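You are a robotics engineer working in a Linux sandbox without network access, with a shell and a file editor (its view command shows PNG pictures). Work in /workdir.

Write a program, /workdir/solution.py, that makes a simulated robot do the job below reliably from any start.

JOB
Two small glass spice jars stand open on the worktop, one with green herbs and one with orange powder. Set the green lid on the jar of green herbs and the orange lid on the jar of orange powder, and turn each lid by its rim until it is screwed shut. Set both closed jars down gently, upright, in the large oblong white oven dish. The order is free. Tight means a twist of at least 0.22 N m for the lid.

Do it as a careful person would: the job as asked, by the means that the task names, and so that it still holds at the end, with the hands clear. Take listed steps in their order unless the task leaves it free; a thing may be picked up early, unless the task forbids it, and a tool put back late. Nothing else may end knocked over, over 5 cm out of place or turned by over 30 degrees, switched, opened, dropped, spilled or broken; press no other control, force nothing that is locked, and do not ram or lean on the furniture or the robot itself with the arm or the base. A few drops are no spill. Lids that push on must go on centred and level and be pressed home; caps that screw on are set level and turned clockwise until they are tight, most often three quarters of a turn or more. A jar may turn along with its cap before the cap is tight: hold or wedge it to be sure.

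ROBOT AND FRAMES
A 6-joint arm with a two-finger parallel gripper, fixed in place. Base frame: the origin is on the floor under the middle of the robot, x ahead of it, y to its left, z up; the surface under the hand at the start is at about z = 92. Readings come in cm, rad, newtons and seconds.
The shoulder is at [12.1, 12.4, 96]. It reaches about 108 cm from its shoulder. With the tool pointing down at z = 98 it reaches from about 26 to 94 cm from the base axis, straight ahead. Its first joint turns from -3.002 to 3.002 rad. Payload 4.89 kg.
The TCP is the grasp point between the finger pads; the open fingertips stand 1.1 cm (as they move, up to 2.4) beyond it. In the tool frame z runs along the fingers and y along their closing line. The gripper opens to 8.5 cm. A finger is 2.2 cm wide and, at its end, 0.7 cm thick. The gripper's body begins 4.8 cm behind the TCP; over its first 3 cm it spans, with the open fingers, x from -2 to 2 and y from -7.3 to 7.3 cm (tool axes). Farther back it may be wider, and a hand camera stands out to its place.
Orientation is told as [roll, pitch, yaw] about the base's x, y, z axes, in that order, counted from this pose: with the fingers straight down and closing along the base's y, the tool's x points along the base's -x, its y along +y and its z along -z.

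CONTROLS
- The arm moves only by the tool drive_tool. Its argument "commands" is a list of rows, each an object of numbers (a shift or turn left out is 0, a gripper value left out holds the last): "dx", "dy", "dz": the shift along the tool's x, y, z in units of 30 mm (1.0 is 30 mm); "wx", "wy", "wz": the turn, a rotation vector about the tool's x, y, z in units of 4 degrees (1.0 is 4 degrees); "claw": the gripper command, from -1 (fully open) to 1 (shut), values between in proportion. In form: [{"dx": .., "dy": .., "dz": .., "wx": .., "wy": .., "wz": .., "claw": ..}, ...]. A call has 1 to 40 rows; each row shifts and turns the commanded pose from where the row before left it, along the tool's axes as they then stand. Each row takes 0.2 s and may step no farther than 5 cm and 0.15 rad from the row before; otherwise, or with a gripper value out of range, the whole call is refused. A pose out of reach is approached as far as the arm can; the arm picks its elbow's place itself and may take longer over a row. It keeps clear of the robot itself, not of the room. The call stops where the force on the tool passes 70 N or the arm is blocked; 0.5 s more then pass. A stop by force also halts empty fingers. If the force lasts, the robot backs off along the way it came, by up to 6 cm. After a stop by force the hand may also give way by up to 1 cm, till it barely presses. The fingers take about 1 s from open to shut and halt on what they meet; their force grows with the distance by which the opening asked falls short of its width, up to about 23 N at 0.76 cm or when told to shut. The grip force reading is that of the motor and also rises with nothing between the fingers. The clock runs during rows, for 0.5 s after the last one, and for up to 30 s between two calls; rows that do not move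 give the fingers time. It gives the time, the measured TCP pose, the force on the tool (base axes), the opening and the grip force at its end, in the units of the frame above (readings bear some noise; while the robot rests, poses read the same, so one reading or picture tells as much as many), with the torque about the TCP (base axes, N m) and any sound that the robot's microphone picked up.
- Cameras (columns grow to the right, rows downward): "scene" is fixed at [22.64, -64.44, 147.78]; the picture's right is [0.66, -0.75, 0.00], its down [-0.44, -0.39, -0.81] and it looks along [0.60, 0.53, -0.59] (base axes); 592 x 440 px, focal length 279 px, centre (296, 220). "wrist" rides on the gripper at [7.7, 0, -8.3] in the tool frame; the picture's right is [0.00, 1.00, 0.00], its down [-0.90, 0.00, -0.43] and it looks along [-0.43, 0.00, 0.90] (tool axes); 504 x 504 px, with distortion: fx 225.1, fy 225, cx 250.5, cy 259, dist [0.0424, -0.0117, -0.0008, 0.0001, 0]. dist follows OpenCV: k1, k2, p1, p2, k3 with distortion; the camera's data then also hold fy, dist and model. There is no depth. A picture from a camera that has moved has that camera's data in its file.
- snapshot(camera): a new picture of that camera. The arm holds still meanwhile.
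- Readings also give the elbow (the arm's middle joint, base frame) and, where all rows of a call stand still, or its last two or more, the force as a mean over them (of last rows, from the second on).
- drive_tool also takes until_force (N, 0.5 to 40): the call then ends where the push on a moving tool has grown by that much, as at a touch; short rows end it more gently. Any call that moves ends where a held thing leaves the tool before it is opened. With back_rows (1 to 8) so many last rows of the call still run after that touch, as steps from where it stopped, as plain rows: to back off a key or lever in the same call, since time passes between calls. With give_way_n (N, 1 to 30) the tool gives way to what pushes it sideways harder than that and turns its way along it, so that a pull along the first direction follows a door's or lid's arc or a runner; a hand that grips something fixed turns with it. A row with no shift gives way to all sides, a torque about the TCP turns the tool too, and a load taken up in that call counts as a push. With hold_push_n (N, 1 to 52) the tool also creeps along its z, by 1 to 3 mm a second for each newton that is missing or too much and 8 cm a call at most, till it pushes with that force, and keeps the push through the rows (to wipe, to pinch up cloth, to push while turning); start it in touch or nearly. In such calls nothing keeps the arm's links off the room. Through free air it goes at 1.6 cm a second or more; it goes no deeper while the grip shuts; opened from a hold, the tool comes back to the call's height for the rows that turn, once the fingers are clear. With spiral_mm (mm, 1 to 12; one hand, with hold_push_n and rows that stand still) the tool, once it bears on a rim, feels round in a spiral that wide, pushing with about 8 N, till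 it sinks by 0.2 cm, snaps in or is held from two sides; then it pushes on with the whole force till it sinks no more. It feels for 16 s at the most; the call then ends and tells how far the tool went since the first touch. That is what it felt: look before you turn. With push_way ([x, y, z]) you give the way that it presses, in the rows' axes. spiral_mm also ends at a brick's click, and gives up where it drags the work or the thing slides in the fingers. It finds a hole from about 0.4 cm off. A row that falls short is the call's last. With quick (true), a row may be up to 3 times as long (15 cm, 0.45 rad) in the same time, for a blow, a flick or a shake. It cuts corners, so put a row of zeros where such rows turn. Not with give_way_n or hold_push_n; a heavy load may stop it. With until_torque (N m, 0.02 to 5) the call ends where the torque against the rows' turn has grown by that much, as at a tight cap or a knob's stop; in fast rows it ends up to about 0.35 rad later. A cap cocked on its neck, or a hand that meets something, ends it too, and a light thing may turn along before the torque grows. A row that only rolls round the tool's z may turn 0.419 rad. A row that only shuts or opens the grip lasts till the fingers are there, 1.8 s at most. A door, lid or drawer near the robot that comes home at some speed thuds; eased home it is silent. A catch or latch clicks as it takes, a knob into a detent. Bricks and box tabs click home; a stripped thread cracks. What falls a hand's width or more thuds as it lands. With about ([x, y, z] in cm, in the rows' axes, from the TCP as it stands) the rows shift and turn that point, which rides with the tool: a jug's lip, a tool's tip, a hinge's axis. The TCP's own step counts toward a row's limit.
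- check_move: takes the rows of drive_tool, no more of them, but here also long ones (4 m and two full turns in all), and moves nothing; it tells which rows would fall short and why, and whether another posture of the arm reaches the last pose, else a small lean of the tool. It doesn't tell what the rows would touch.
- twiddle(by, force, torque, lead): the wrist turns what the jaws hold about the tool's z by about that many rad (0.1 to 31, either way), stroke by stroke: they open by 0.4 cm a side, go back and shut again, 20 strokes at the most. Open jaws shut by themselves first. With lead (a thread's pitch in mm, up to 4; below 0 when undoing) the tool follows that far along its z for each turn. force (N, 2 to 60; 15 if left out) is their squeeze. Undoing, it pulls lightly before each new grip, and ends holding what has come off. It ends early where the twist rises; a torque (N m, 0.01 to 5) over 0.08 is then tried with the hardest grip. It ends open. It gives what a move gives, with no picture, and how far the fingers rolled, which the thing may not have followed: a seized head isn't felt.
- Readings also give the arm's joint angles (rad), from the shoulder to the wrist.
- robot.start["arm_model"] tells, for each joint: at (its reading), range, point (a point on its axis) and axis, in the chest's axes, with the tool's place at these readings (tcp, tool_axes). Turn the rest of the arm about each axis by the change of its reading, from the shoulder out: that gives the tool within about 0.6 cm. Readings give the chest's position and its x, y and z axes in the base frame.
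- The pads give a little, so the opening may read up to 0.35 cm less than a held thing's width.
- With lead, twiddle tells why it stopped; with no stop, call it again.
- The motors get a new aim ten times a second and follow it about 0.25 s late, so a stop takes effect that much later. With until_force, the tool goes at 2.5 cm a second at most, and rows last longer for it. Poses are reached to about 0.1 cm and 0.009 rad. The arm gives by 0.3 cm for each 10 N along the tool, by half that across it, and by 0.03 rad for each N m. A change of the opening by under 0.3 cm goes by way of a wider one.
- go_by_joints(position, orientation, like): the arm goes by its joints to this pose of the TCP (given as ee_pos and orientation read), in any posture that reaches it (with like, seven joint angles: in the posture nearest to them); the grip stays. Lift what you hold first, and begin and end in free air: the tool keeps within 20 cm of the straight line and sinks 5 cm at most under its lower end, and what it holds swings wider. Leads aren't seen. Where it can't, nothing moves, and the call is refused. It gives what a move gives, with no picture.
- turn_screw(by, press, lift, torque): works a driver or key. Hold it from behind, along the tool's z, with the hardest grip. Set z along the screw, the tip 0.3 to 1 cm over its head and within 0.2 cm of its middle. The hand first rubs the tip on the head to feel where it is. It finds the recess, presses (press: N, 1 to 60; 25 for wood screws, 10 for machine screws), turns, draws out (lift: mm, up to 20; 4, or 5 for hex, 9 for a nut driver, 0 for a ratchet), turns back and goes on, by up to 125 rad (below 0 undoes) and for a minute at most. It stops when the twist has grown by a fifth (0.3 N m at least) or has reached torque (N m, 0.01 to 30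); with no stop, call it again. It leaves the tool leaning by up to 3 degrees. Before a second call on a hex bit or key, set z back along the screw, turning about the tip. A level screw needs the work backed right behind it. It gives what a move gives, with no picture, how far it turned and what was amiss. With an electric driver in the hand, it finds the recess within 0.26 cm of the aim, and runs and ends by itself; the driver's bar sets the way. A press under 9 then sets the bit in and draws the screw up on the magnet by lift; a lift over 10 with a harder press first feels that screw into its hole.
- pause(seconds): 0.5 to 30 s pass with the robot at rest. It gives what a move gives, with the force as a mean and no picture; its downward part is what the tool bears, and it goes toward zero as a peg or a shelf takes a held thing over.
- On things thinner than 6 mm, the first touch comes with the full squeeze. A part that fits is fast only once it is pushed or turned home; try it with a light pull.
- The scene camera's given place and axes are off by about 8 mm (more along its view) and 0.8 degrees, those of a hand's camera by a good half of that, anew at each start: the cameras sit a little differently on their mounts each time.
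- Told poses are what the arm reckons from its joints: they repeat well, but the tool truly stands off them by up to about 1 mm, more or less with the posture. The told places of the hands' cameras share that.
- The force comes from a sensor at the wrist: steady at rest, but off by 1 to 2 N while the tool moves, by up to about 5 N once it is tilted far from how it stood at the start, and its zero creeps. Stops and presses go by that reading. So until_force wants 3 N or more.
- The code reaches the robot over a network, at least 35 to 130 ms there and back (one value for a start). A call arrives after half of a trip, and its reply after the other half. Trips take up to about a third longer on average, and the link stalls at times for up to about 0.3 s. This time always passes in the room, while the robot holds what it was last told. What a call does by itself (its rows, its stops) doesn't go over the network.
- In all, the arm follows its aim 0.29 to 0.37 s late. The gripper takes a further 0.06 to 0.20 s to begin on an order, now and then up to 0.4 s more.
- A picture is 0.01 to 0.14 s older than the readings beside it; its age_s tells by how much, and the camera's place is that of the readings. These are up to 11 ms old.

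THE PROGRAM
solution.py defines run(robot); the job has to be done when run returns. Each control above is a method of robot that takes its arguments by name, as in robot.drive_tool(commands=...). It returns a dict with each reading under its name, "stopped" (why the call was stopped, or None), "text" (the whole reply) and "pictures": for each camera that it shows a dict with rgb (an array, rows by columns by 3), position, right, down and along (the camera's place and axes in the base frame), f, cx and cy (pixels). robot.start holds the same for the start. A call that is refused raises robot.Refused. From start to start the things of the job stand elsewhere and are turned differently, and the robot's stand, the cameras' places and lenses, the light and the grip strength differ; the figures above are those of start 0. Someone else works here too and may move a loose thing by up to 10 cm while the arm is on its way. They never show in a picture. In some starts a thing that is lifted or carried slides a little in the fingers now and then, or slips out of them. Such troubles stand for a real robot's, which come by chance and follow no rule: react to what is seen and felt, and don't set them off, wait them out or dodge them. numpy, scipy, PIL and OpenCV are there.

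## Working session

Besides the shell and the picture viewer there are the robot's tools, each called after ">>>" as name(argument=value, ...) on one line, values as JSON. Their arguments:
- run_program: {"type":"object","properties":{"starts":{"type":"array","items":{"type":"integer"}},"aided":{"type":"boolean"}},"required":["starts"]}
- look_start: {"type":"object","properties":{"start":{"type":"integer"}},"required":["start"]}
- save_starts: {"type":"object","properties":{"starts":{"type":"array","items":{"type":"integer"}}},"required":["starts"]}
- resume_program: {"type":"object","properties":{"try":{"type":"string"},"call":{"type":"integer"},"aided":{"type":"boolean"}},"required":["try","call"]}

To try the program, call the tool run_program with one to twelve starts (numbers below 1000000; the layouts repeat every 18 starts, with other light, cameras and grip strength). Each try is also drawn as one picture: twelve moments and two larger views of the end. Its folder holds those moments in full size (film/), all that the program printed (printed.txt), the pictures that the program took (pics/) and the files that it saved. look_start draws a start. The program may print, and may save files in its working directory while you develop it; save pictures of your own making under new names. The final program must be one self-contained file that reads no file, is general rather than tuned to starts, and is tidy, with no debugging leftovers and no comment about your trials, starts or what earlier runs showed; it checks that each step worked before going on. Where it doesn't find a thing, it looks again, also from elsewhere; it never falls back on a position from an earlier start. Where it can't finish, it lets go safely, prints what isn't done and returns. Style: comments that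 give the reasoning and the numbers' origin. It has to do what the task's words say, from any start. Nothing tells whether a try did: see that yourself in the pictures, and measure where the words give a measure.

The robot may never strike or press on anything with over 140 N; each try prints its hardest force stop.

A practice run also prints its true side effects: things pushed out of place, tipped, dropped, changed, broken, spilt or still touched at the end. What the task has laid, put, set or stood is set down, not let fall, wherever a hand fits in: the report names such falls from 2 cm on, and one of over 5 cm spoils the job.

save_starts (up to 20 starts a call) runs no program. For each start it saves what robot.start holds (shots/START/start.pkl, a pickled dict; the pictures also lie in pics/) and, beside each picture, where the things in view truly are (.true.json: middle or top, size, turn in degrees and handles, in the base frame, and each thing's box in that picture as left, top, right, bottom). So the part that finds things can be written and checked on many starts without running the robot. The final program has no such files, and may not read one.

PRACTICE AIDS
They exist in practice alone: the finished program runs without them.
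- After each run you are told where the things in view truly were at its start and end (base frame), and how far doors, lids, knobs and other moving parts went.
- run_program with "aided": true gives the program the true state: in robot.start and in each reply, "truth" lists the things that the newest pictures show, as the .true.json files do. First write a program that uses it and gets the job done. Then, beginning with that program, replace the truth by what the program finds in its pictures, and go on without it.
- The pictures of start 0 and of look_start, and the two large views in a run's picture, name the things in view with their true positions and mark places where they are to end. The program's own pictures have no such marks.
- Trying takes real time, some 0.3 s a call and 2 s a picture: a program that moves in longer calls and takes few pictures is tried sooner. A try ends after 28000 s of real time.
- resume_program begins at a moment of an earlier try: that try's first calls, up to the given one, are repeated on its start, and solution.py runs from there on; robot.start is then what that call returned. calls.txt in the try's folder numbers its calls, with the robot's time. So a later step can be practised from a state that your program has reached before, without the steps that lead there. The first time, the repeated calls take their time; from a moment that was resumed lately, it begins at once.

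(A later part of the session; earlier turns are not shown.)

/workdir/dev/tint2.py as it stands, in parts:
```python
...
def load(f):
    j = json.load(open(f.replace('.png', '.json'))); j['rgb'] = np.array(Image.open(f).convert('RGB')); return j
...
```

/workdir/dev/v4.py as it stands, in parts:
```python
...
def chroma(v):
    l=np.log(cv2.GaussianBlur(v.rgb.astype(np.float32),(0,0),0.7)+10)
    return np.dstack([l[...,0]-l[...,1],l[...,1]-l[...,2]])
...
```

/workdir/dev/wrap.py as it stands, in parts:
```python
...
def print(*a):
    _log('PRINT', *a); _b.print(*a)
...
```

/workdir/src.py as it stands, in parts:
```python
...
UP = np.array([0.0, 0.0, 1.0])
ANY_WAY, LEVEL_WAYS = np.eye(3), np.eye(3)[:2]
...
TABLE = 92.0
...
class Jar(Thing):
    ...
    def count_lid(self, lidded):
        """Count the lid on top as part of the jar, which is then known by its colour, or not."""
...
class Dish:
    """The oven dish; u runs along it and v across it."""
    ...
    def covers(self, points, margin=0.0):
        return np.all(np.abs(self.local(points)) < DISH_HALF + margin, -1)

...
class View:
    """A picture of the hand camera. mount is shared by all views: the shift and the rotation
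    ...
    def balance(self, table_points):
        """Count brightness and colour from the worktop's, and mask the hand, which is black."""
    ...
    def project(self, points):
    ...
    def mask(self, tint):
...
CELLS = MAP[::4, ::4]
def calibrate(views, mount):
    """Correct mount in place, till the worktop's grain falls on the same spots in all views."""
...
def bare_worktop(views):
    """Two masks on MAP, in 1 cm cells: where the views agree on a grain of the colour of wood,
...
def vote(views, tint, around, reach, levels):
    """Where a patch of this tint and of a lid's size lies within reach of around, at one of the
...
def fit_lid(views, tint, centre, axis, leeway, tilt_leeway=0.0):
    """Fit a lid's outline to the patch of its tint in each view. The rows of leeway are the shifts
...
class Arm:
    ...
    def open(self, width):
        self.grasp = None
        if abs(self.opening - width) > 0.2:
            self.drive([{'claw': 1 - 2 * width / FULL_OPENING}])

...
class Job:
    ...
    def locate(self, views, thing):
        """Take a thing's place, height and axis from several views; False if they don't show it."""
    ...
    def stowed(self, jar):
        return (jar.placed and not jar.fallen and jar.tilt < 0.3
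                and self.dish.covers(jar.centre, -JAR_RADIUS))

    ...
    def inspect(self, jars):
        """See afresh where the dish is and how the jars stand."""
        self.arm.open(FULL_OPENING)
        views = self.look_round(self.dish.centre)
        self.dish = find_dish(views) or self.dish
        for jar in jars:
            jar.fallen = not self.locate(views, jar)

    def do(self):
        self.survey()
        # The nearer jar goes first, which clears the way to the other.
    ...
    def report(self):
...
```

View /workdir/runs/092_start427/film.png

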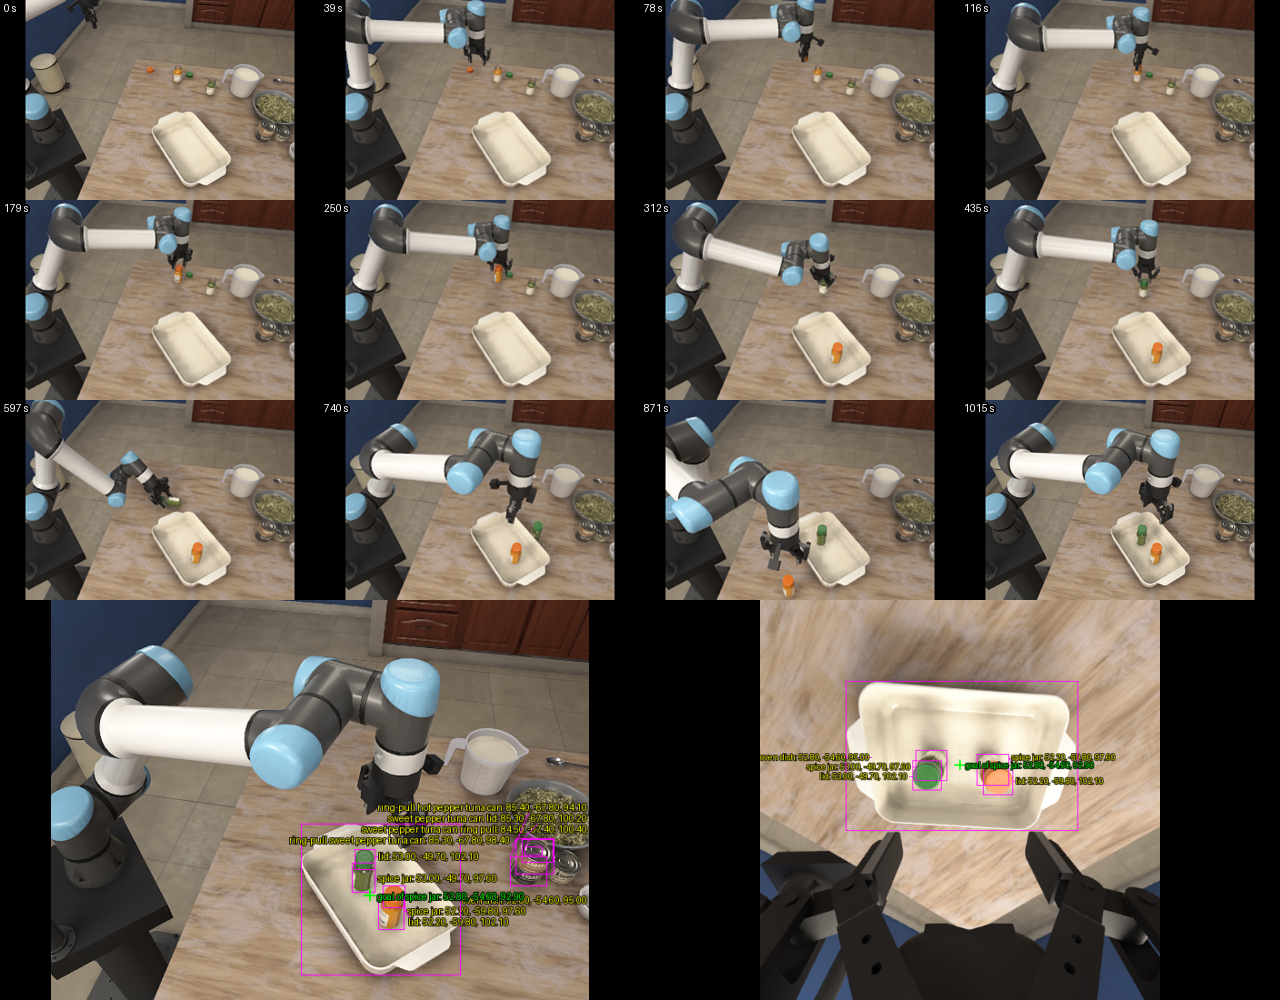

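```bash
cd /workdir && python3 - <<'EOF'
from PIL import Image, ImageDraw
import glob, json
fs = sorted(glob.glob('/workdir/runs/092_start427/pics/*wrist.png'), key=lambda f: int(f.split('/')[-1].split('_')[0]))
print(len(fs), [f.split('/')[-1].split('_')[0] for f in fs])
sel = fs[-35:]
o = Image.new('RGB', (270*7, 270*5))
for i, f in enumerate(sel):
    im = Image.open(f).resize((270, 270)); ImageDraw.Draw(im).text((5, 5), f.split('/')[-1][:4], fill=(255, 0, 0))
    o.paste(im, (270*(i%7), 270*(i//7)))
o.save('/workdir/dev/o.png')
EOF
```

```text
76 ['000', '003', '006', '008', '011', '013', '015', '018', '022', '025', '027', '034', '039', '060', '145', '148', '170', '172', '174', '177', '181', '199', '210', '213', '239', '243', '262', '295', '354', '357', '378', '380', '382', '385', '411', '413', '415', '418', '444', '447', '465', '476', '517', '520', '522', '525', '528', '545', '557', '559', '561', '563', '565', '567', '571', '574', '600', '602', '605', '608', '611', '613', '615', '620', '638', '649', '651', '653', '655', '657', '659', '663', '668', '693', '695', '697']
```

View /workdir/dev/o.png

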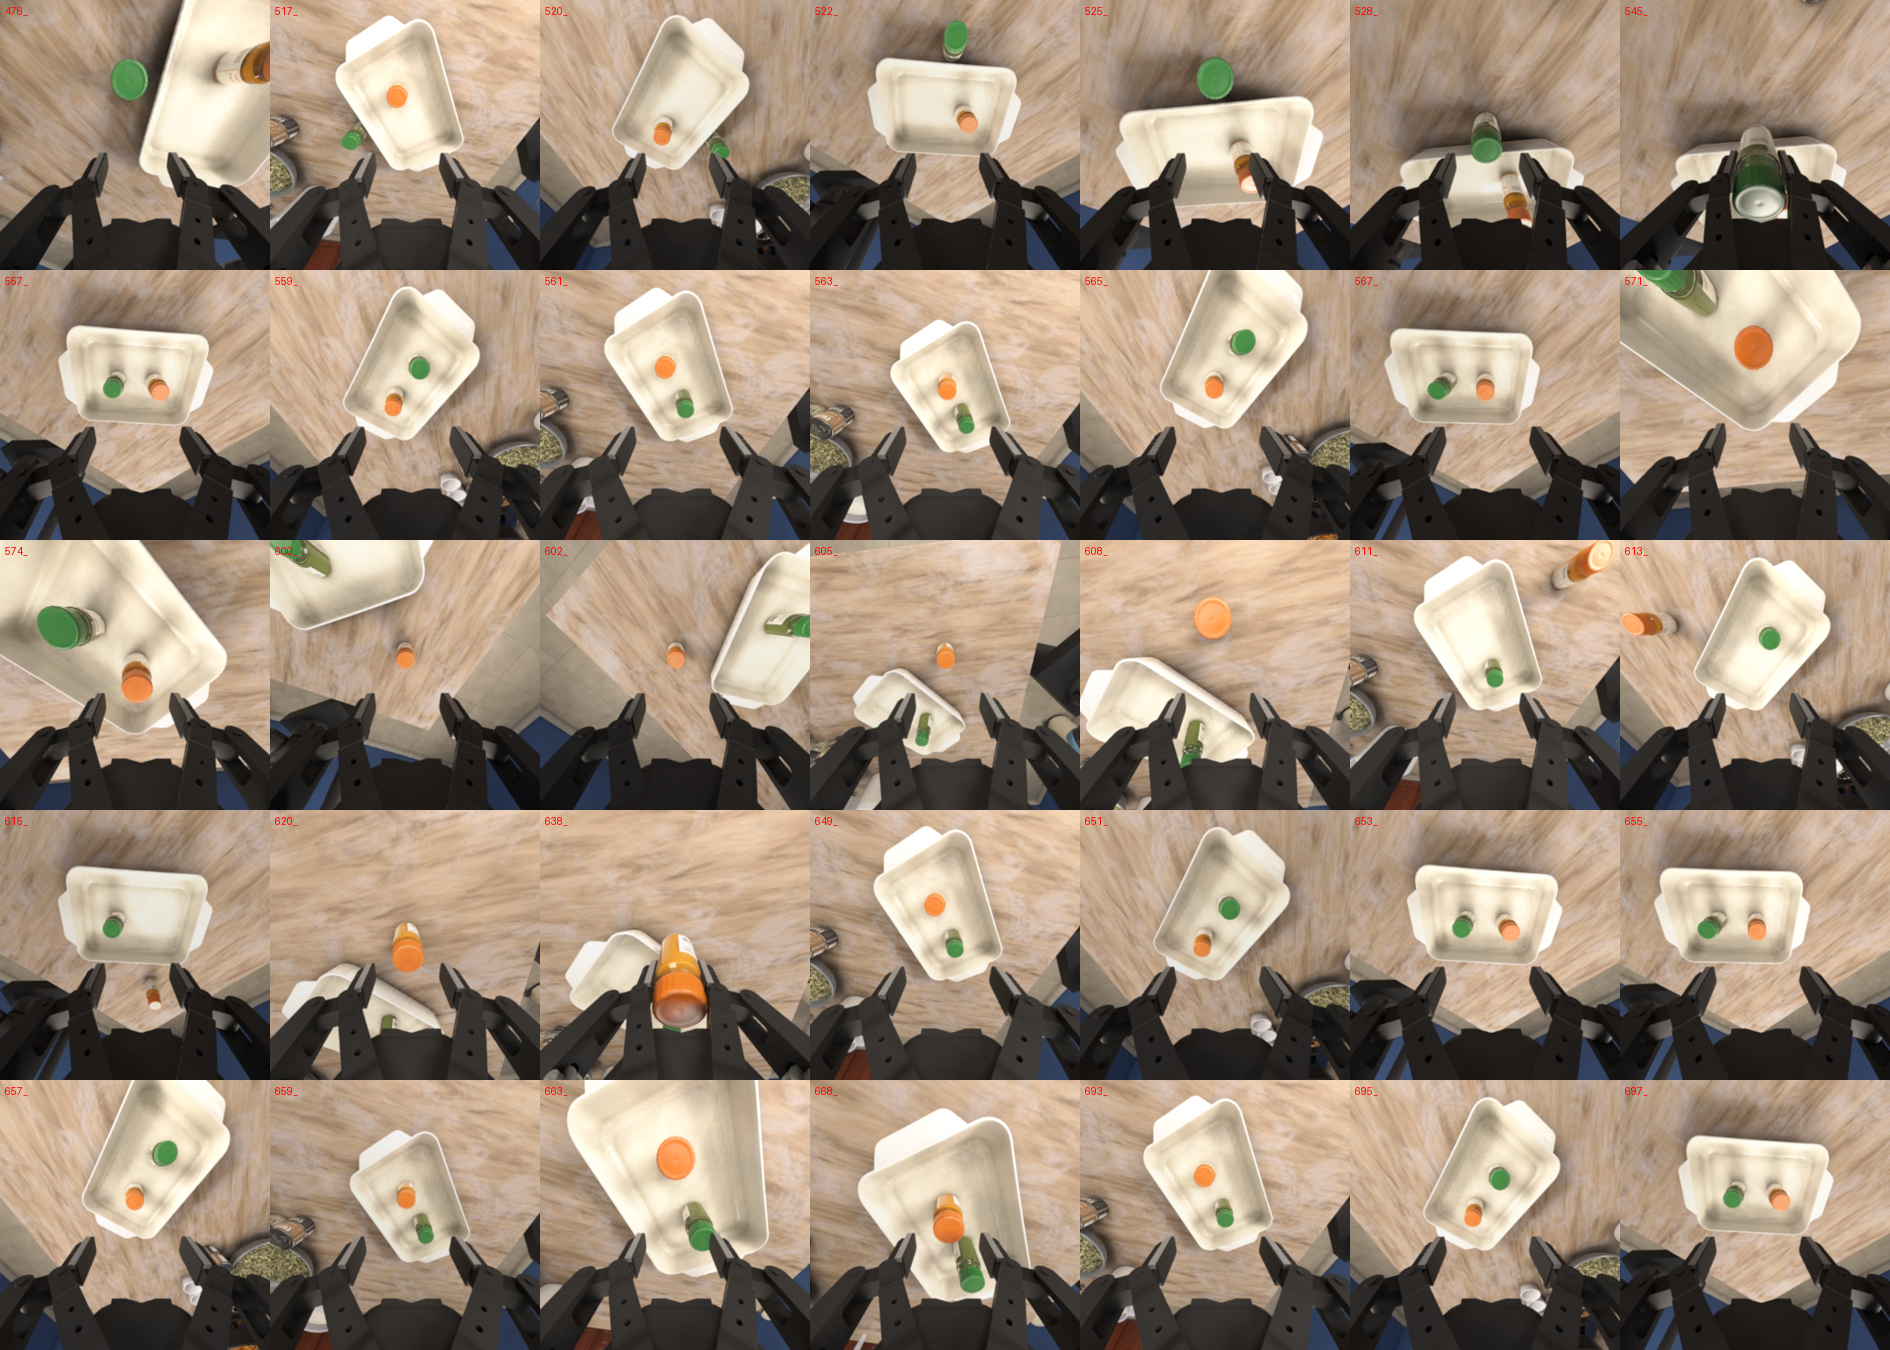

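```bash
cd /workdir && cat > dev/insp.py <<'EOF'
from tint2 import *
import glob, src_v8
def pics(d): return sorted(glob.glob(d + '/pics/*wrist.png'), key=lambda f: int(f.split('/')[-1].split('_')[0]))
d = 'runs/092_start427'; fs = pics(d); mount = np.zeros(6)
V = [View(load(f), mount) for f in fs[1:11]]; calibrate(V[:7], mount); calibrate(V, mount); print(mount)
dish = Dish(np.array([52.8, -54.6, 0]), np.radians(-94))
bare, seen = bare_worktop(V[:7]); room = CELLS[bare]; room = room[~dish.covers(room, 4)]
ims = []
for trio in (('557', '559', '561'), ('649', '651', '653'), ('693', '695', '697'), ('563', '565', '567')):
    P = [load(f'{d}/pics/{n}_wrist.png') for n in trio]; W = [View(p, mount) for p in P]
    for v in W: v.balance(room)
    levels = TABLE + np.arange(0.8, 12, 0.8); c = np.array([52.2, -59.8, 102.1])
    s = vote(W, 'orange lid', c, 24, levels); print(trio, s, s is not None and fit_lid(W, 'orange lid', s, UP, ANY_WAY, 0.5))
    row = []
    for v, p in zip(W, P):
        x, y = np.int32(v.project(c[None])[0]); sl = np.s_[y-45:y+35, x-40:x+40]
        ch = v.chroma[y-4:y+5, x-4:x+5].reshape(-1, 2).mean(0); print('   top', p['rgb'][y, x], np.degrees(np.arctan2(ch[1], ch[0])).round(), np.linalg.norm(ch).round(2))
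        row += [np.vstack([p['rgb'][sl], np.uint8(np.dstack([v.mask('orange lid'), v.mask('orange powder'), 0 * v.red])[sl] * 255)])]
    ims += row
Image.fromarray(np.hstack(ims)).resize((160 * len(ims), 320), 0).save('dev/o.png')
EOF
python3 dev/insp.py
```

```text
[-0.37  0.36 -0.42 -0.   -0.    0.  ]
('557', '559', '561') [ 52.61 -59.82  99.48] (array([ 52.44, -59.73, 100.93]), array([0.35, 0.26, 0.9 ]), np.float64(0.7064720450227924))
   top [246 165 112] 40.0 0.28
   top [248 146  70] 55.0 0.62
   top [251 142  60] 56.0 0.67
('649', '651', '653') [ 52.38 -60.09  99.59] (array([ 52.27, -59.99, 100.85]), array([0.35, 0.26, 0.9 ]), np.float64(0.7324582863220996))
   top [252 149  73] 56.0 0.68
   top [229 133  64] 55.0 0.64
   top [255 178 126] 40.0 0.28
('693', '695', '697') [ 52.54 -59.97  99.41] (array([ 52.39, -59.83, 100.86]), array([0.34, 0.25, 0.91]), np.float64(0.8044104602871016))
   top [247 140  60] 56.0 0.67
   top [247 147  71] 55.0 0.63
   top [249 168 116] 40.0 0.28
('563', '565', '567') [ 52.33 -59.74 100.73] (array([ 52.32, -59.75, 101.44]), array([-0.04, -0.03,  1.  ]), np.float64(0.43600920815754307))
   top [254 144  59] 58.0 0.74
   top [249 144  68] 54.0 0.62
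   top [238 144  82] 47.0 0.46
```

View /workdir/dev/o.png

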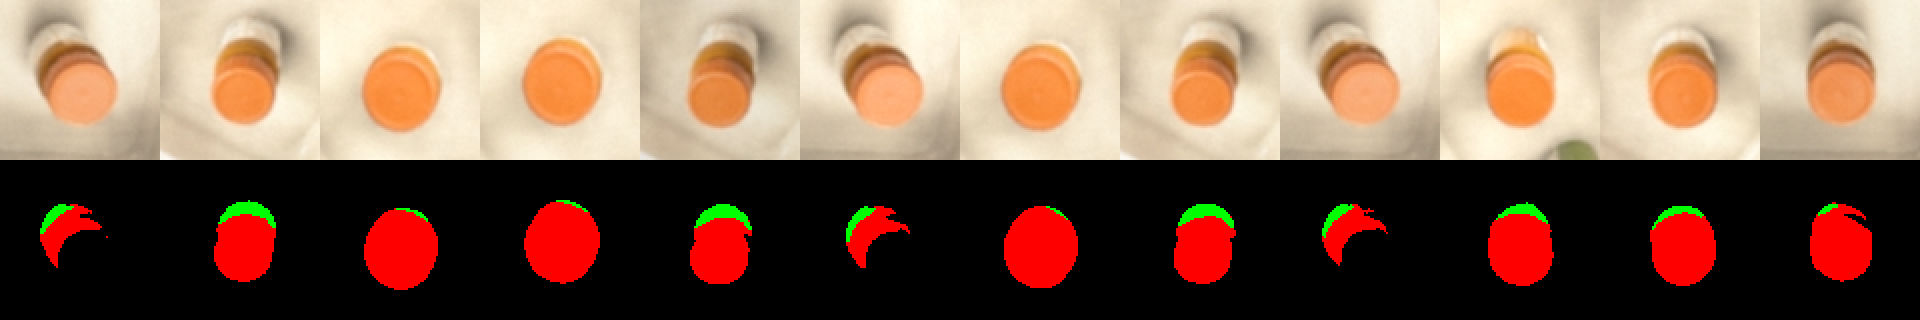

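```bash
cd /workdir && python3 - <<'EOF'
s = open('src.py').read()
old = """        for jar in jars:
            jar.fallen = not self.locate(views, jar)
"""
new = """        for jar in jars:
            jar.fallen = not self.locate(views, jar)
            if not self.stowed(jar):    # glare on its lid may mislead; it differs from elsewhere
                jar.fallen = not self.locate(self.look_round(jar.centre), jar)
"""
assert s.count(old) == 1
open('src.py', 'w').write(s.replace(old, new))
EOF
cat > dev/insp2.py <<'EOF'
exec(open('dev/insp.py').read().split('ims = []')[0])
class R: start = {'opening': 8.5}
for first, second in ((('557', '559', '561'), ('563', '565', '567')), (('649', '651', '653'), ('655', '657', '659'))):
    job = Job(R); job.dish = dish; queue = [first, second]
    def look_round(p, z=0):
        W = [View(load(f'{d}/pics/{n}_wrist.png'), mount) for n in queue.pop(0)]
        for v in W: v.balance(room)
        return W
    job.look_round = look_round
    for j, c in zip(job.jars, ((52.2, -59.8, 97.6), (53, -49.7, 97.6))):
        j.centre = np.array(c); j.count_lid(True); j.closed = j.tight = j.placed = True
    job.inspect(job.jars); print('rounds left', len(queue), [(j.centre, j.axis) for j in job.jars]); job.report()
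EOF
PYTHONPATH=dev python3 dev/insp2.py; awk 'length>100' src.py | wc -l; cp src.py dev/src_v10.py; cp src.py solution.py; python3 -c "import solution"
```

```text
0
Traceback (most recent call last):
  File "/workdir/dev/insp2.py", line 1, in <module>
    exec(open('dev/insp.py').read().split('ims = []')[0])
    ~~~~^^^^^^^^^^^^^^^^^^^^^^^^^^^^^^^^^^^^^^^^^^^^^^^^^
  File "<string>", line 1, in <module>
  File "/workdir/dev/tint2.py", line 4, in <module>
    import src
  File "/workdir/src.py", line 13, in <module>
    import cv2
ModuleNotFoundError: No module named 'cv2'
```

```bash
cd /workdir && python3 dev/insp2.py; cmp src.py solution.py && echo same
```

```text
[-0.37  0.36 -0.42 -0.   -0.    0.  ]
rounds left 0 [(array([ 52.32, -59.75,  97.8 ]), array([0., 0., 1.])), (array([ 52.98, -49.81,  97.8 ]), array([0., 0., 1.]))]
The jar of orange powder is done.
The jar of green herbs is done.
rounds left 0 [(array([ 52.16, -60.06,  97.8 ]), array([0., 0., 1.])), (array([ 52.99, -49.81,  97.8 ]), array([0., 0., 1.]))]
The jar of orange powder is done.
The jar of green herbs is done.
same
```

>>> run_program(starts=[432,433,434,435,436,437,438,439,440,441,442,443])

```text
start 432: the program ran to its end; ended at 357 s after 218 calls; force stops 0; side effects: none; picture: runs/093_start432/film.png
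truly, at the start (base frame, cm): spice jar middle [81.4, -14.0, 97.0], turned -74.0 degrees; spice jar middle [75.0, -2.4, 97.0], turned -159.0 degrees; oven dish middle [64.4, -43.5, 95.0], turned 147.0 degrees; lid middle [75.7, 6.4, 92.9], turned -45.0 degrees
truly, at the end (base frame, cm): spice jar middle [60.3, -41.2, 97.6], turned 83.0 degrees; spice jar middle [68.7, -46.8, 97.6], turned -17.0 degrees; oven dish middle [64.4, -43.5, 95.0], turned 147.0 degrees; lid middle [60.3, -41.2, 102.1], turned 92.0 degrees; lid middle [68.7, -46.8, 102.1], turned 99.0 degrees; sweet pepper tuna can lid middle [92.4, -60.6, 100.2], turned -51.0 degrees; ring-pull sweet pepper tuna can middle [92.4, -60.6, 98.4], turned -51.0 degrees; ring-pull hot pepper tuna can middle [92.5, -60.7, 94.1], turned -47.0 degrees
truly, parts that move: sweet pepper tuna can ring pull turns from 0 (shut) to 95 (open) degrees: -0 at the start, -0 to -0 on the way, -0 at the end
The jar of orange powder is done.
The jar of green herbs is done.

start 433: the program ran to its end; ended at 499 s after 289 calls; force stops 0; side effects: none; picture: runs/093_start433/film.png
truly, at the start (base frame, cm): spice jar middle [88.3, -22.8, 97.0], turned 125.0 degrees; spice jar middle [61.7, -10.9, 97.0], turned 20.0 degrees; oven dish middle [49.2, -27.5, 95.0], turned 156.0 degrees
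truly, at the end (base frame, cm): spice jar middle [53.5, -29.7, 97.6], turned -117.0 degrees; spice jar middle [44.5, -25.6, 97.6], turned 147.0 degrees; oven dish middle [49.2, -27.5, 95.0], turned 156.0 degrees; lid middle [53.5, -29.7, 102.1], turned 111.0 degrees; lid middle [44.5, -25.6, 102.1], turned 152.0 degrees
truly, parts that move: sweet pepper tuna can ring pull turns from 0 (shut) to 95 (open) degrees: -0 at the start, -0 to -0 on the way, -0 at the end
The jar of orange powder is done.
The jar of green herbs is done.

start 434: the program ran to its end; ended at 640 s after 388 calls; force stops 0; side effects: none; picture: runs/093_start434/film.png
truly, at the start (base frame, cm): spice jar middle [84.5, -17.0, 97.0], turned 89.0 degrees; spice jar middle [56.4, -5.4, 97.0], turned -127.0 degrees; oven dish middle [52.1, -35.4, 95.0], turned -93.0 degrees; lid middle [65.0, 9.9, 92.9], turned -45.0 degrees
truly, at the end (base frame, cm): spice jar middle [51.3, -30.1, 97.6], turned 115.0 degrees; spice jar middle [51.0, -40.0, 97.6], turned 99.0 degrees; oven dish middle [51.2, -35.1, 95.0], turned -92.0 degrees; lid middle [51.3, -30.1, 102.1], turned -33.0 degrees; lid middle [51.0, -40.0, 102.1], turned -174.0 degrees; sweet pepper tuna can ring pull middle [81.0, -56.8, 100.4], turned to -0.0 degrees (shut 0.0, open 95.0); sweet pepper tuna can lid middle [81.8, -57.1, 100.2], turned -51.0 degrees; ring-pull sweet pepper tuna can middle [81.8, -57.1, 98.4], turned -51.0 degrees
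truly, parts that move: sweet pepper tuna can ring pull turns from 0 (shut) to 95 (open) degrees: -0 at the start, -0 to -0 on the way, -0 at the end; unsalted corn tuna can ring pull turns from 0 (shut) to 95 (open) degrees: -0 at the start, -0 to -0 on the way, -0 at the end
The jar of orange powder is done.
The jar of green herbs is done.

start 435: the program ran to its end; ended at 467 s after 275 calls; force stops 0; side effects: none; picture: runs/093_start435/film.png
truly, at the start (base frame, cm): spice jar middle [91.6, -24.2, 97.0], turned -151.0 degrees; spice jar middle [73.1, -18.5, 97.0], turned -172.0 degrees; oven dish middle [52.2, -51.0, 95.0], turned -1.0 degrees
truly, at the end (base frame, cm): spice jar middle [57.2, -51.2, 97.6], turned -30.0 degrees; spice jar middle [47.1, -50.8, 97.6], turned -31.0 degrees; oven dish middle [52.2, -51.0, 95.0], turned -1.0 degrees; lid middle [57.2, -51.2, 102.1], turned 107.0 degrees; lid middle [47.1, -50.8, 102.1], turned 102.0 degrees; sweet pepper tuna can ring pull middle [88.1, -63.9, 100.4], turned to -0.0 degrees (shut 0.0, open 95.0); sweet pepper tuna can lid middle [88.9, -64.2, 100.2], turned -51.0 degrees; ring-pull sweet pepper tuna can middle [88.9, -64.2, 98.4], turned -51.0 degrees
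truly, parts that move: sweet pepper tuna can ring pull turns from 0 (shut) to 95 (open) degrees: -0 at the start, -0 to -0 on the way, -0 at the end; cutlery drawer slides from 0 (shut) to 400 (open) mm: 0 at the start, 0 to 0 on the way, 0 at the end; unsalted corn tuna can ring pull turns from 0 (shut) to 95 (open) degrees: -0 at the start, -0 to -0 on the way, -0 at the end; towel drawer slides from 0 (shut) to 400 (open) mm: 0 at the start, 0 to 0 on the way, 0 at the end
The jar of orange powder is done.
The jar of green herbs is done.

start 436: the program ran to its end; ended at 673 s after 399 calls; force stops 0; side effects: none; picture: runs/093_start436/film.png
truly, at the start (base frame, cm): spice jar middle [70.4, -18.4, 97.0], turned -140.0 degrees; spice jar middle [68.2, -5.2, 97.0], turned -79.0 degrees; oven dish middle [55.4, -29.9, 95.0], turned -33.0 degrees; lid middle [65.1, 9.9, 92.9], turned -45.0 degrees
truly, at the end (base frame, cm): spice jar middle [59.5, -32.6, 97.6], turned -86.0 degrees; spice jar middle [50.8, -27.6, 97.6], turned -53.0 degrees; oven dish middle [55.2, -30.1, 95.0], turned -30.0 degrees; lid middle [59.5, -32.6, 102.1], turned -4.0 degrees; lid middle [50.8, -27.6, 102.1], turned -9.0 degrees; sweet pepper tuna can lid middle [81.8, -57.1, 100.2], turned -51.0 degrees; ring-pull sweet pepper tuna can middle [81.8, -57.1, 98.4], turned -51.0 degrees
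truly, parts that move: sweet pepper tuna can ring pull turns from 0 (shut) to 95 (open) degrees: -0 at the start, -0 to -0 on the way, -0 at the end; unsalted corn tuna can ring pull turns from 0 (shut) to 95 (open) degrees: -0 at the start, -0 to -0 on the way, -0 at the end; cutlery drawer slides from 0 (shut) to 400 (open) mm: 0 at the start, 0 to 0 on the way, 0 at the end; towel drawer slides from 0 (shut) to 400 (open) mm: 0 at the start, 0 to 0 on the way, 0 at the end
The jar of orange powder is done.
The jar of green herbs is done.

start 437: the program ran to its end; ended at 758 s after 435 calls; force stops 0; side effects: none; picture: runs/093_start437/film.png
truly, at the start (base frame, cm): spice jar middle [78.8, -10.1, 97.0], turned -63.0 degrees; spice jar middle [71.1, -3.9, 97.0], turned 119.0 degrees; oven dish middle [50.7, -21.4, 95.0], turned -165.0 degrees; lid middle [72.1, 9.9, 92.9], turned -45.0 degrees
truly, at the end (base frame, cm): spice jar middle [55.6, -20.9, 97.6], turned -112.0 degrees; spice jar middle [45.9, -23.8, 97.6], turned -51.0 degrees; oven dish middle [50.7, -22.5, 95.0], turned -163.0 degrees; lid middle [55.6, -20.9, 102.1], turned -103.0 degrees; lid middle [45.9, -23.8, 102.1], turned 145.0 degrees
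truly, parts that move: sweet pepper tuna can ring pull turns from 0 (shut) to 95 (open) degrees: -0 at the start, -0 to -0 on the way, -0 at the end
Trying again: the jar of orange powder has slid in the fingers.
Trying again: the jar of orange powder slipped out of the fingers.
Trying again: the jar of orange powder has slid in the fingers.
The jar of orange powder is done.
The jar of green herbs is done.

start 438: the program ran to its end; ended at 646 s after 382 calls; force stops 0; side effects: none; picture: runs/093_start438/film.png
truly, at the start (base frame, cm): spice jar middle [82.6, -22.7, 97.0], turned -158.0 degrees; spice jar middle [80.5, -6.8, 97.0], turned 136.0 degrees; oven dish middle [43.0, -38.6, 95.0], turned -59.0 degrees
truly, at the end (base frame, cm): spice jar middle [44.6, -43.3, 97.6], turned 80.0 degrees; spice jar middle [39.1, -34.7, 97.6], turned 123.0 degrees; oven dish middle [41.9, -38.9, 95.0], turned -58.0 degrees; lid middle [39.1, -34.7, 102.1], turned -46.0 degrees; lid middle [44.6, -43.3, 102.1], turned -157.0 degrees
truly, parts that move: sweet pepper tuna can ring pull turns from 0 (shut) to 95 (open) degrees: -0 at the start, -0 to -0 on the way, -0 at the end; unsalted corn tuna can ring pull turns from 0 (shut) to 95 (open) degrees: -0 at the start, -0 to -0 on the way, -0 at the end
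The jar of orange powder is done.
The jar of green herbs is done.

start 439: the program ran to its end; ended at 889 s after 469 calls; force stops 0; side effects: none; picture: runs/093_start439/film.png
truly, at the start (base frame, cm): spice jar middle [86.8, -22.1, 97.0], turned 44.0 degrees; spice jar middle [77.6, -4.9, 97.0], turned 47.0 degrees; oven dish middle [55.9, -43.1, 95.0], turned -160.0 degrees
truly, at the end (base frame, cm): spice jar middle [60.9, -44.6, 97.6], turned -78.0 degrees; spice jar middle [51.7, -48.8, 97.6], turned -159.0 degrees; oven dish middle [56.2, -46.7, 95.0], turned -156.0 degrees; lid middle [51.7, -48.8, 102.1], turned 129.0 degrees; lid middle [60.9, -44.6, 102.1], turned 131.0 degrees
truly, parts that move: sweet pepper tuna can ring pull turns from 0 (shut) to 95 (open) degrees: -0 at the start, -0 to -0 on the way, -0 at the end
The jar of orange powder is done.
The jar of green herbs is done.

start 440: the program ran to its end; ended at 379 s after 228 calls; force stops 0; side effects: none; picture: runs/093_start440/film.png
truly, at the start (base frame, cm): spice jar middle [70.4, -32.2, 97.0], turned 159.0 degrees; spice jar middle [73.5, -17.7, 97.0], turned -117.0 degrees; oven dish middle [38.3, -35.5, 95.0], turned 125.0 degrees
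truly, at the end (base frame, cm): spice jar middle [41.5, -39.5, 97.6], turned -82.0 degrees; spice jar middle [35.5, -31.4, 97.6], turned 2.0 degrees; oven dish middle [38.3, -35.5, 95.0], turned 125.0 degrees; lid middle [41.5, -39.5, 102.1], turned 42.0 degrees; lid middle [35.5, -31.4, 102.1], turned 87.0 degrees
truly, parts that move: sweet pepper tuna can ring pull turns from 0 (shut) to 95 (open) degrees: -0 at the start, -0 to -0 on the way, -0 at the end
The jar of orange powder is done.
The jar of green herbs is done.

start 441: the program ran to its end; ended at 531 s after 318 calls; force stops 0; side effects: none; picture: runs/093_start441/film.png
truly, at the start (base frame, cm): spice jar middle [64.4, -18.4, 97.0], turned 125.0 degrees; spice jar middle [58.8, -6.6, 97.0], turned 175.0 degrees; oven dish middle [41.4, -30.2, 95.0], turned 99.0 degrees; lid middle [65.1, 2.9, 92.9], turned -45.0 degrees
truly, at the end (base frame, cm): spice jar middle [40.5, -25.3, 97.6], turned -60.0 degrees; spice jar middle [42.0, -35.2, 97.6], turned -39.0 degrees; oven dish middle [41.4, -30.2, 95.0], turned 99.0 degrees; lid middle [40.5, -25.3, 102.1], turned 112.0 degrees; lid middle [42.0, -35.2, 102.1], turned 112.0 degrees
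truly, parts that move: sweet pepper tuna can ring pull turns from 0 (shut) to 95 (open) degrees: -0 at the start, -0 to -0 on the way, -0 at the end
Trying again: the jar of orange powder slipped out of the fingers.
The jar of orange powder is done.
The jar of green herbs is done.

start 442: the program ran to its end; ended at 750 s after 456 calls; force stops 0; side effects: none; picture: runs/093_start442/film.png
truly, at the start (base frame, cm): spice jar middle [74.5, -21.9, 97.0], turned 89.0 degrees; spice jar middle [69.2, -16.2, 97.0], turned 75.0 degrees; oven dish middle [40.2, -41.3, 95.0], turned -152.0 degrees
truly, at the end (base frame, cm): spice jar middle [44.9, -40.7, 97.6], turned -36.0 degrees; spice jar middle [36.2, -45.6, 97.6], turned -21.0 degrees; oven dish middle [40.7, -43.2, 95.0], turned -150.0 degrees; lid middle [36.2, -45.6, 102.1], turned -133.0 degrees; lid middle [44.9, -40.7, 102.1], turned -133.0 degrees
truly, parts that move: sweet pepper tuna can ring pull turns from 0 (shut) to 95 (open) degrees: -0 at the start, -0 to -0 on the way, -0 at the end; cutlery drawer slides from 0 (shut) to 400 (open) mm: 0 at the start, 0 to 0 on the way, 0 at the end; towel drawer slides from 0 (shut) to 400 (open) mm: 0 at the start, 0 to 0 on the way, 0 at the end
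Trying again: the green lid slipped out of the fingers.
The jar of orange powder is done.
The jar of green herbs is done.

start 443: the program ran to its end; ended at 391 s after 222 calls; force stops 0; side effects: none; picture: runs/093_start443/film.png
truly, at the start (base frame, cm): spice jar middle [84.4, -18.2, 97.0], turned -26.0 degrees; spice jar middle [59.4, -9.6, 97.0], turned 29.0 degrees; oven dish middle [67.2, -44.4, 95.0], turned -168.0 degrees
truly, at the end (base frame, cm): spice jar middle [71.8, -43.3, 97.6], turned 109.0 degrees; spice jar middle [62.2, -45.4, 97.6], turned 132.0 degrees; oven dish middle [67.2, -44.4, 95.0], turned -168.0 degrees; lid middle [71.8, -43.3, 102.1], turned 74.0 degrees; lid middle [62.2, -45.4, 102.1], turned 66.0 degrees; sweet pepper tuna can ring pull middle [84.5, -60.4, 100.4], turned to -0.0 degrees (shut 0.0, open 95.0); sweet pepper tuna can lid middle [85.3, -60.7, 100.2], turned -51.0 degrees; ring-pull sweet pepper tuna can middle [85.3, -60.7, 98.4], turned -51.0 degrees; ring-pull hot pepper tuna can middle [85.4, -60.7, 94.1], turned -47.0 degrees; measuring jug middle [98.4, -33.2, 98.3], turned -51.0 degrees; unsalted corn tuna can lid middle [91.7, -64.9, 95.9], turned -49.0 degrees; ring-pull unsalted corn tuna can middle [91.7, -64.9, 94.1], turned -49.0 degrees; grey bowl middle [101.3, -54.7, 94.8], turned -45.0 degrees
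truly, parts that move: sweet pepper tuna can ring pull turns from 0 (shut) to 95 (open) degrees: -0 at the start, -0 to -0 on the way, -0 at the end; unsalted corn tuna can ring pull turns from 0 (shut) to 95 (open) degrees: -0 at the start, -0 to -0 on the way, -0 at the end
The jar of orange powder is done.
The jar of green herbs is done.
```

```bash
cd /workdir && cmp solution.py runs/093_start443/solution.py && echo "solution.py is the file that ran" && python3 - <<'EOF'
from PIL import Image, ImageDraw
import glob
o = Image.new('RGB', (340*6, 340*2))
for i, d in enumerate(sorted(glob.glob('runs/093_start*'))):
    f = sorted(glob.glob(d + '/pics/*wrist.png'), key=lambda f: int(f.split('/')[-1].split('_')[0]))[-1]
    im = Image.open(f).crop((82, 10, 422, 350)); ImageDraw.Draw(im).text((5, 5), d[-3:], fill=(255, 0, 0)); o.paste(im, (340*(i%6), 340*(i//6)))
o.save('dev/o.png')
o = Image.new('RGB', (1280, 1800))
for i, s in enumerate((437, 441, 442)): o.paste(Image.open(f'runs/093_start{s}/film.png').crop((0, 0, 1280, 600)), (0, 600*i))
o.save('dev/o2.png')
EOF
grep -niE "start [0-9]|trial|debug|truth|pickle|TODO|earlier run" solution.py
```

```text
solution.py is the file that ran
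```

View /workdir/dev/o.png

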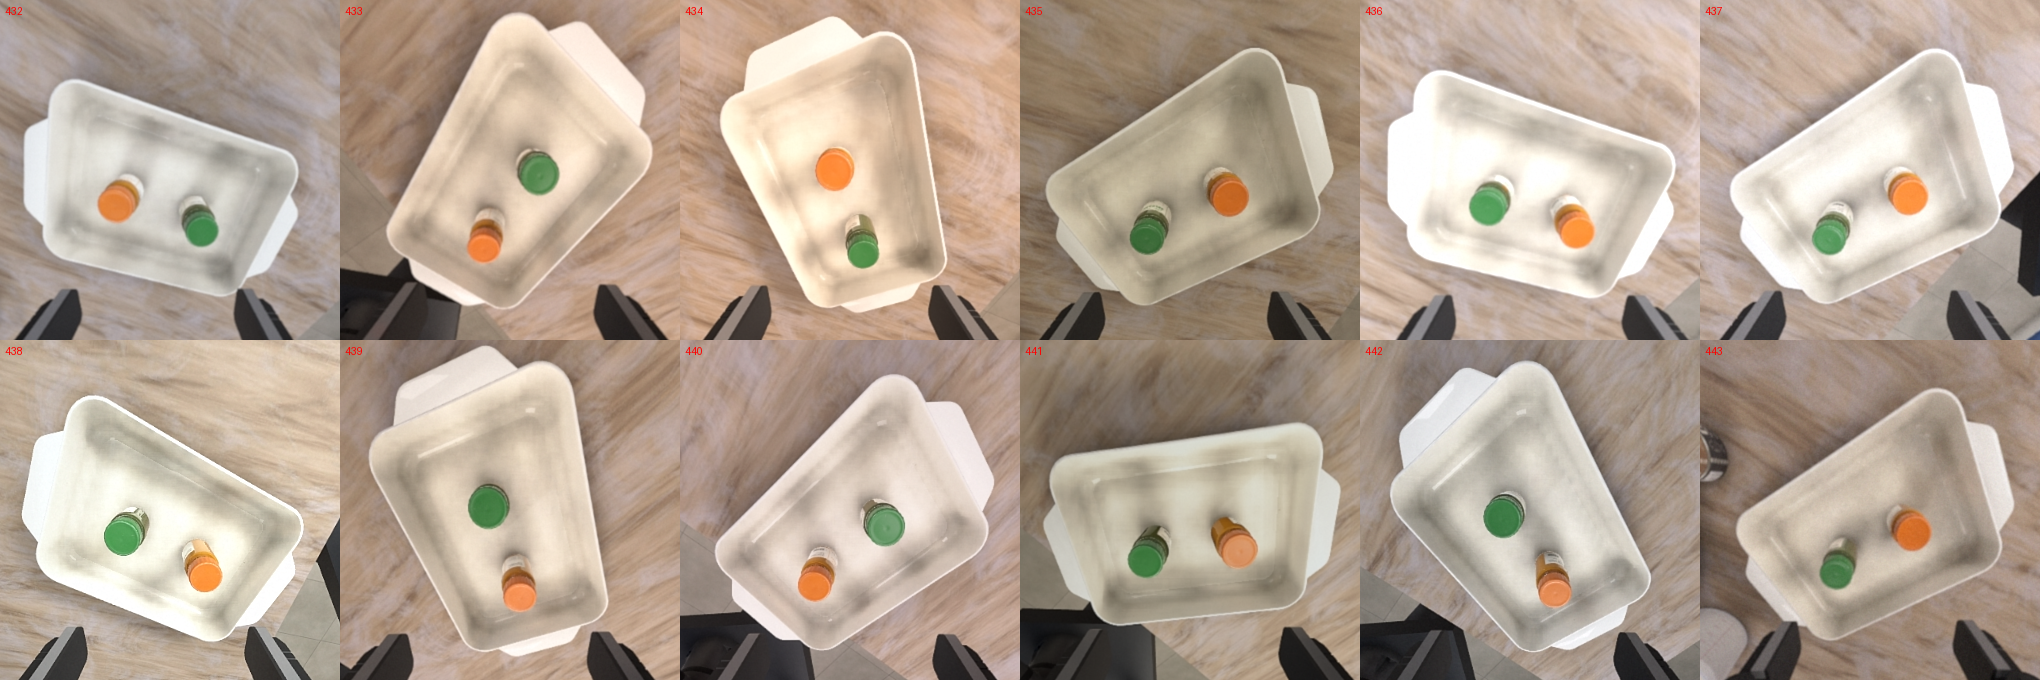

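View /workdir/dev/o2.png

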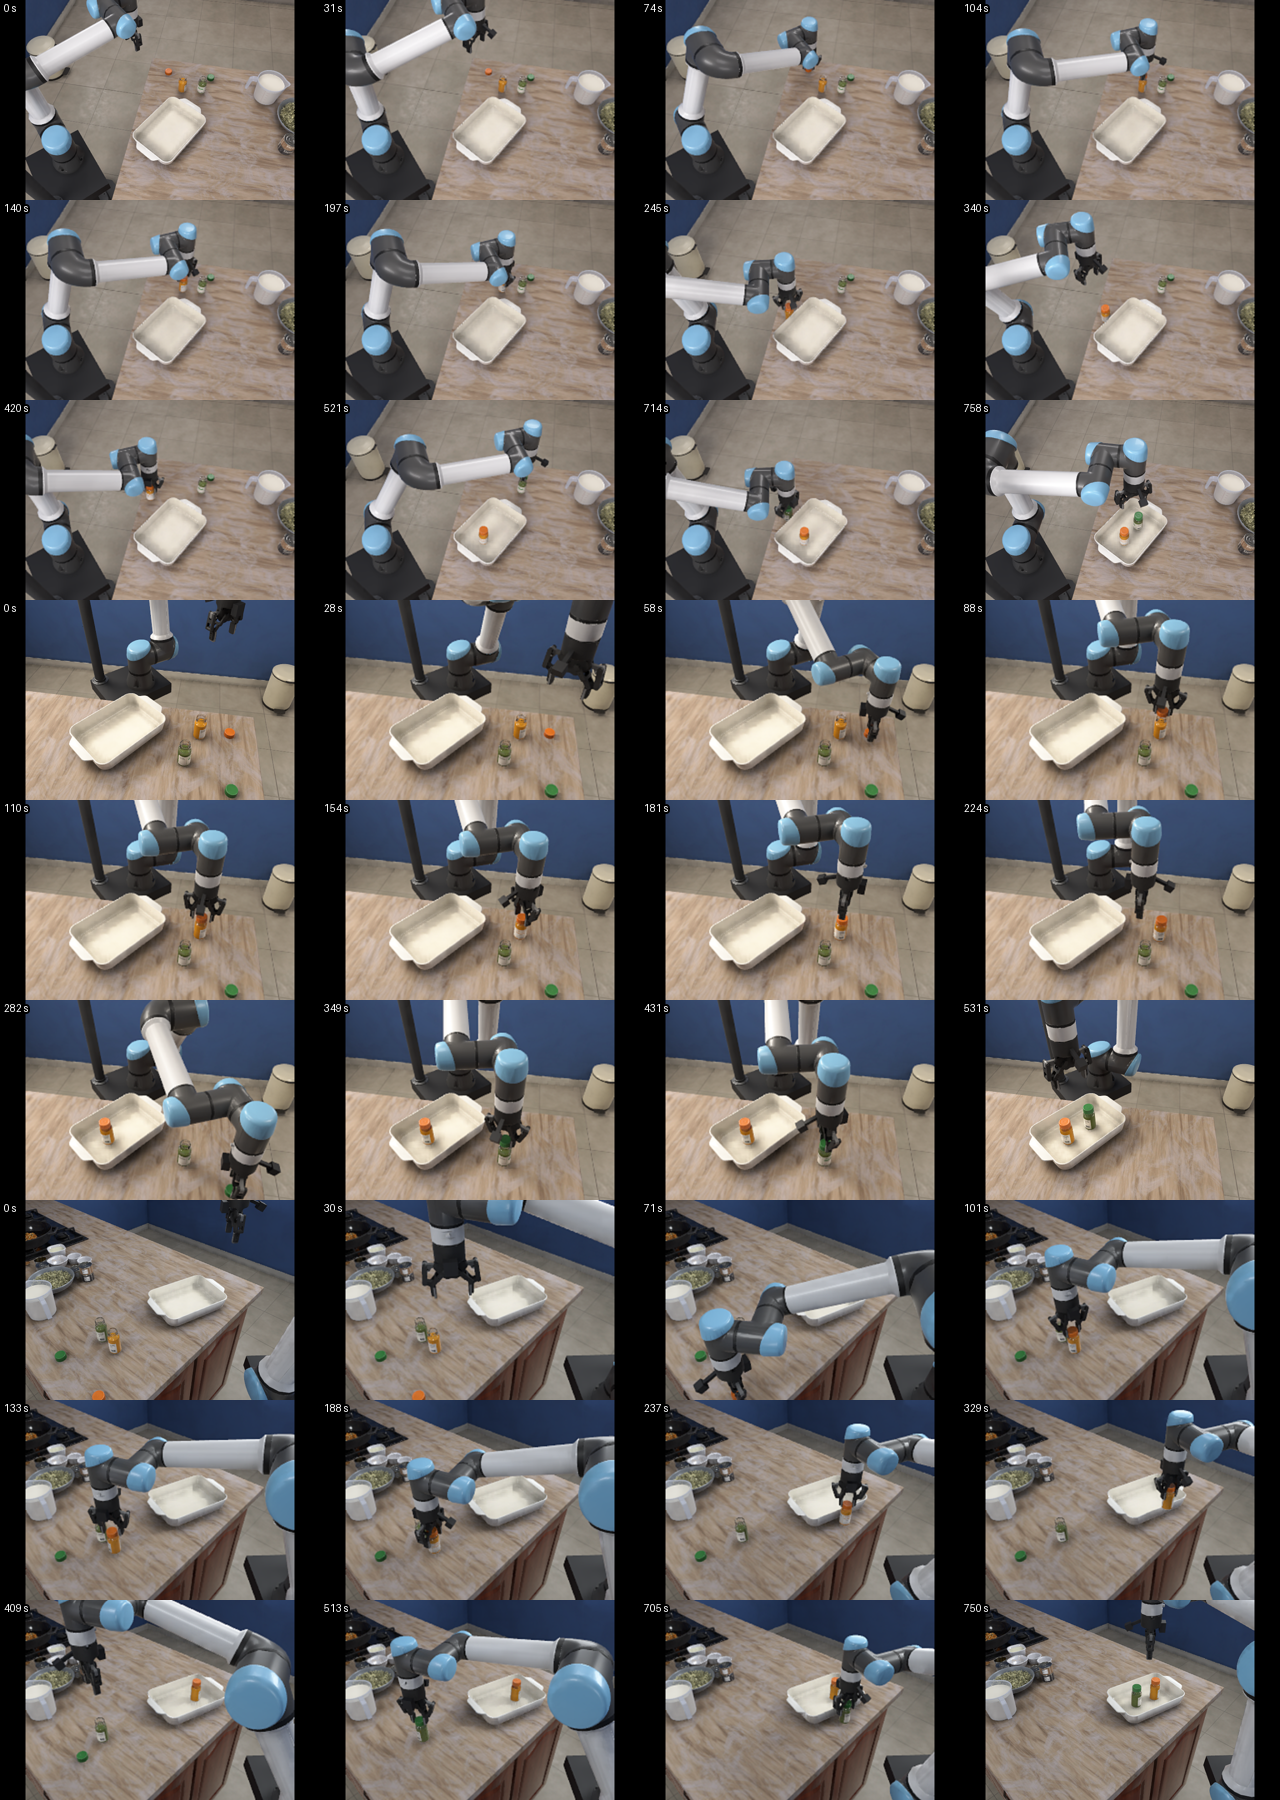

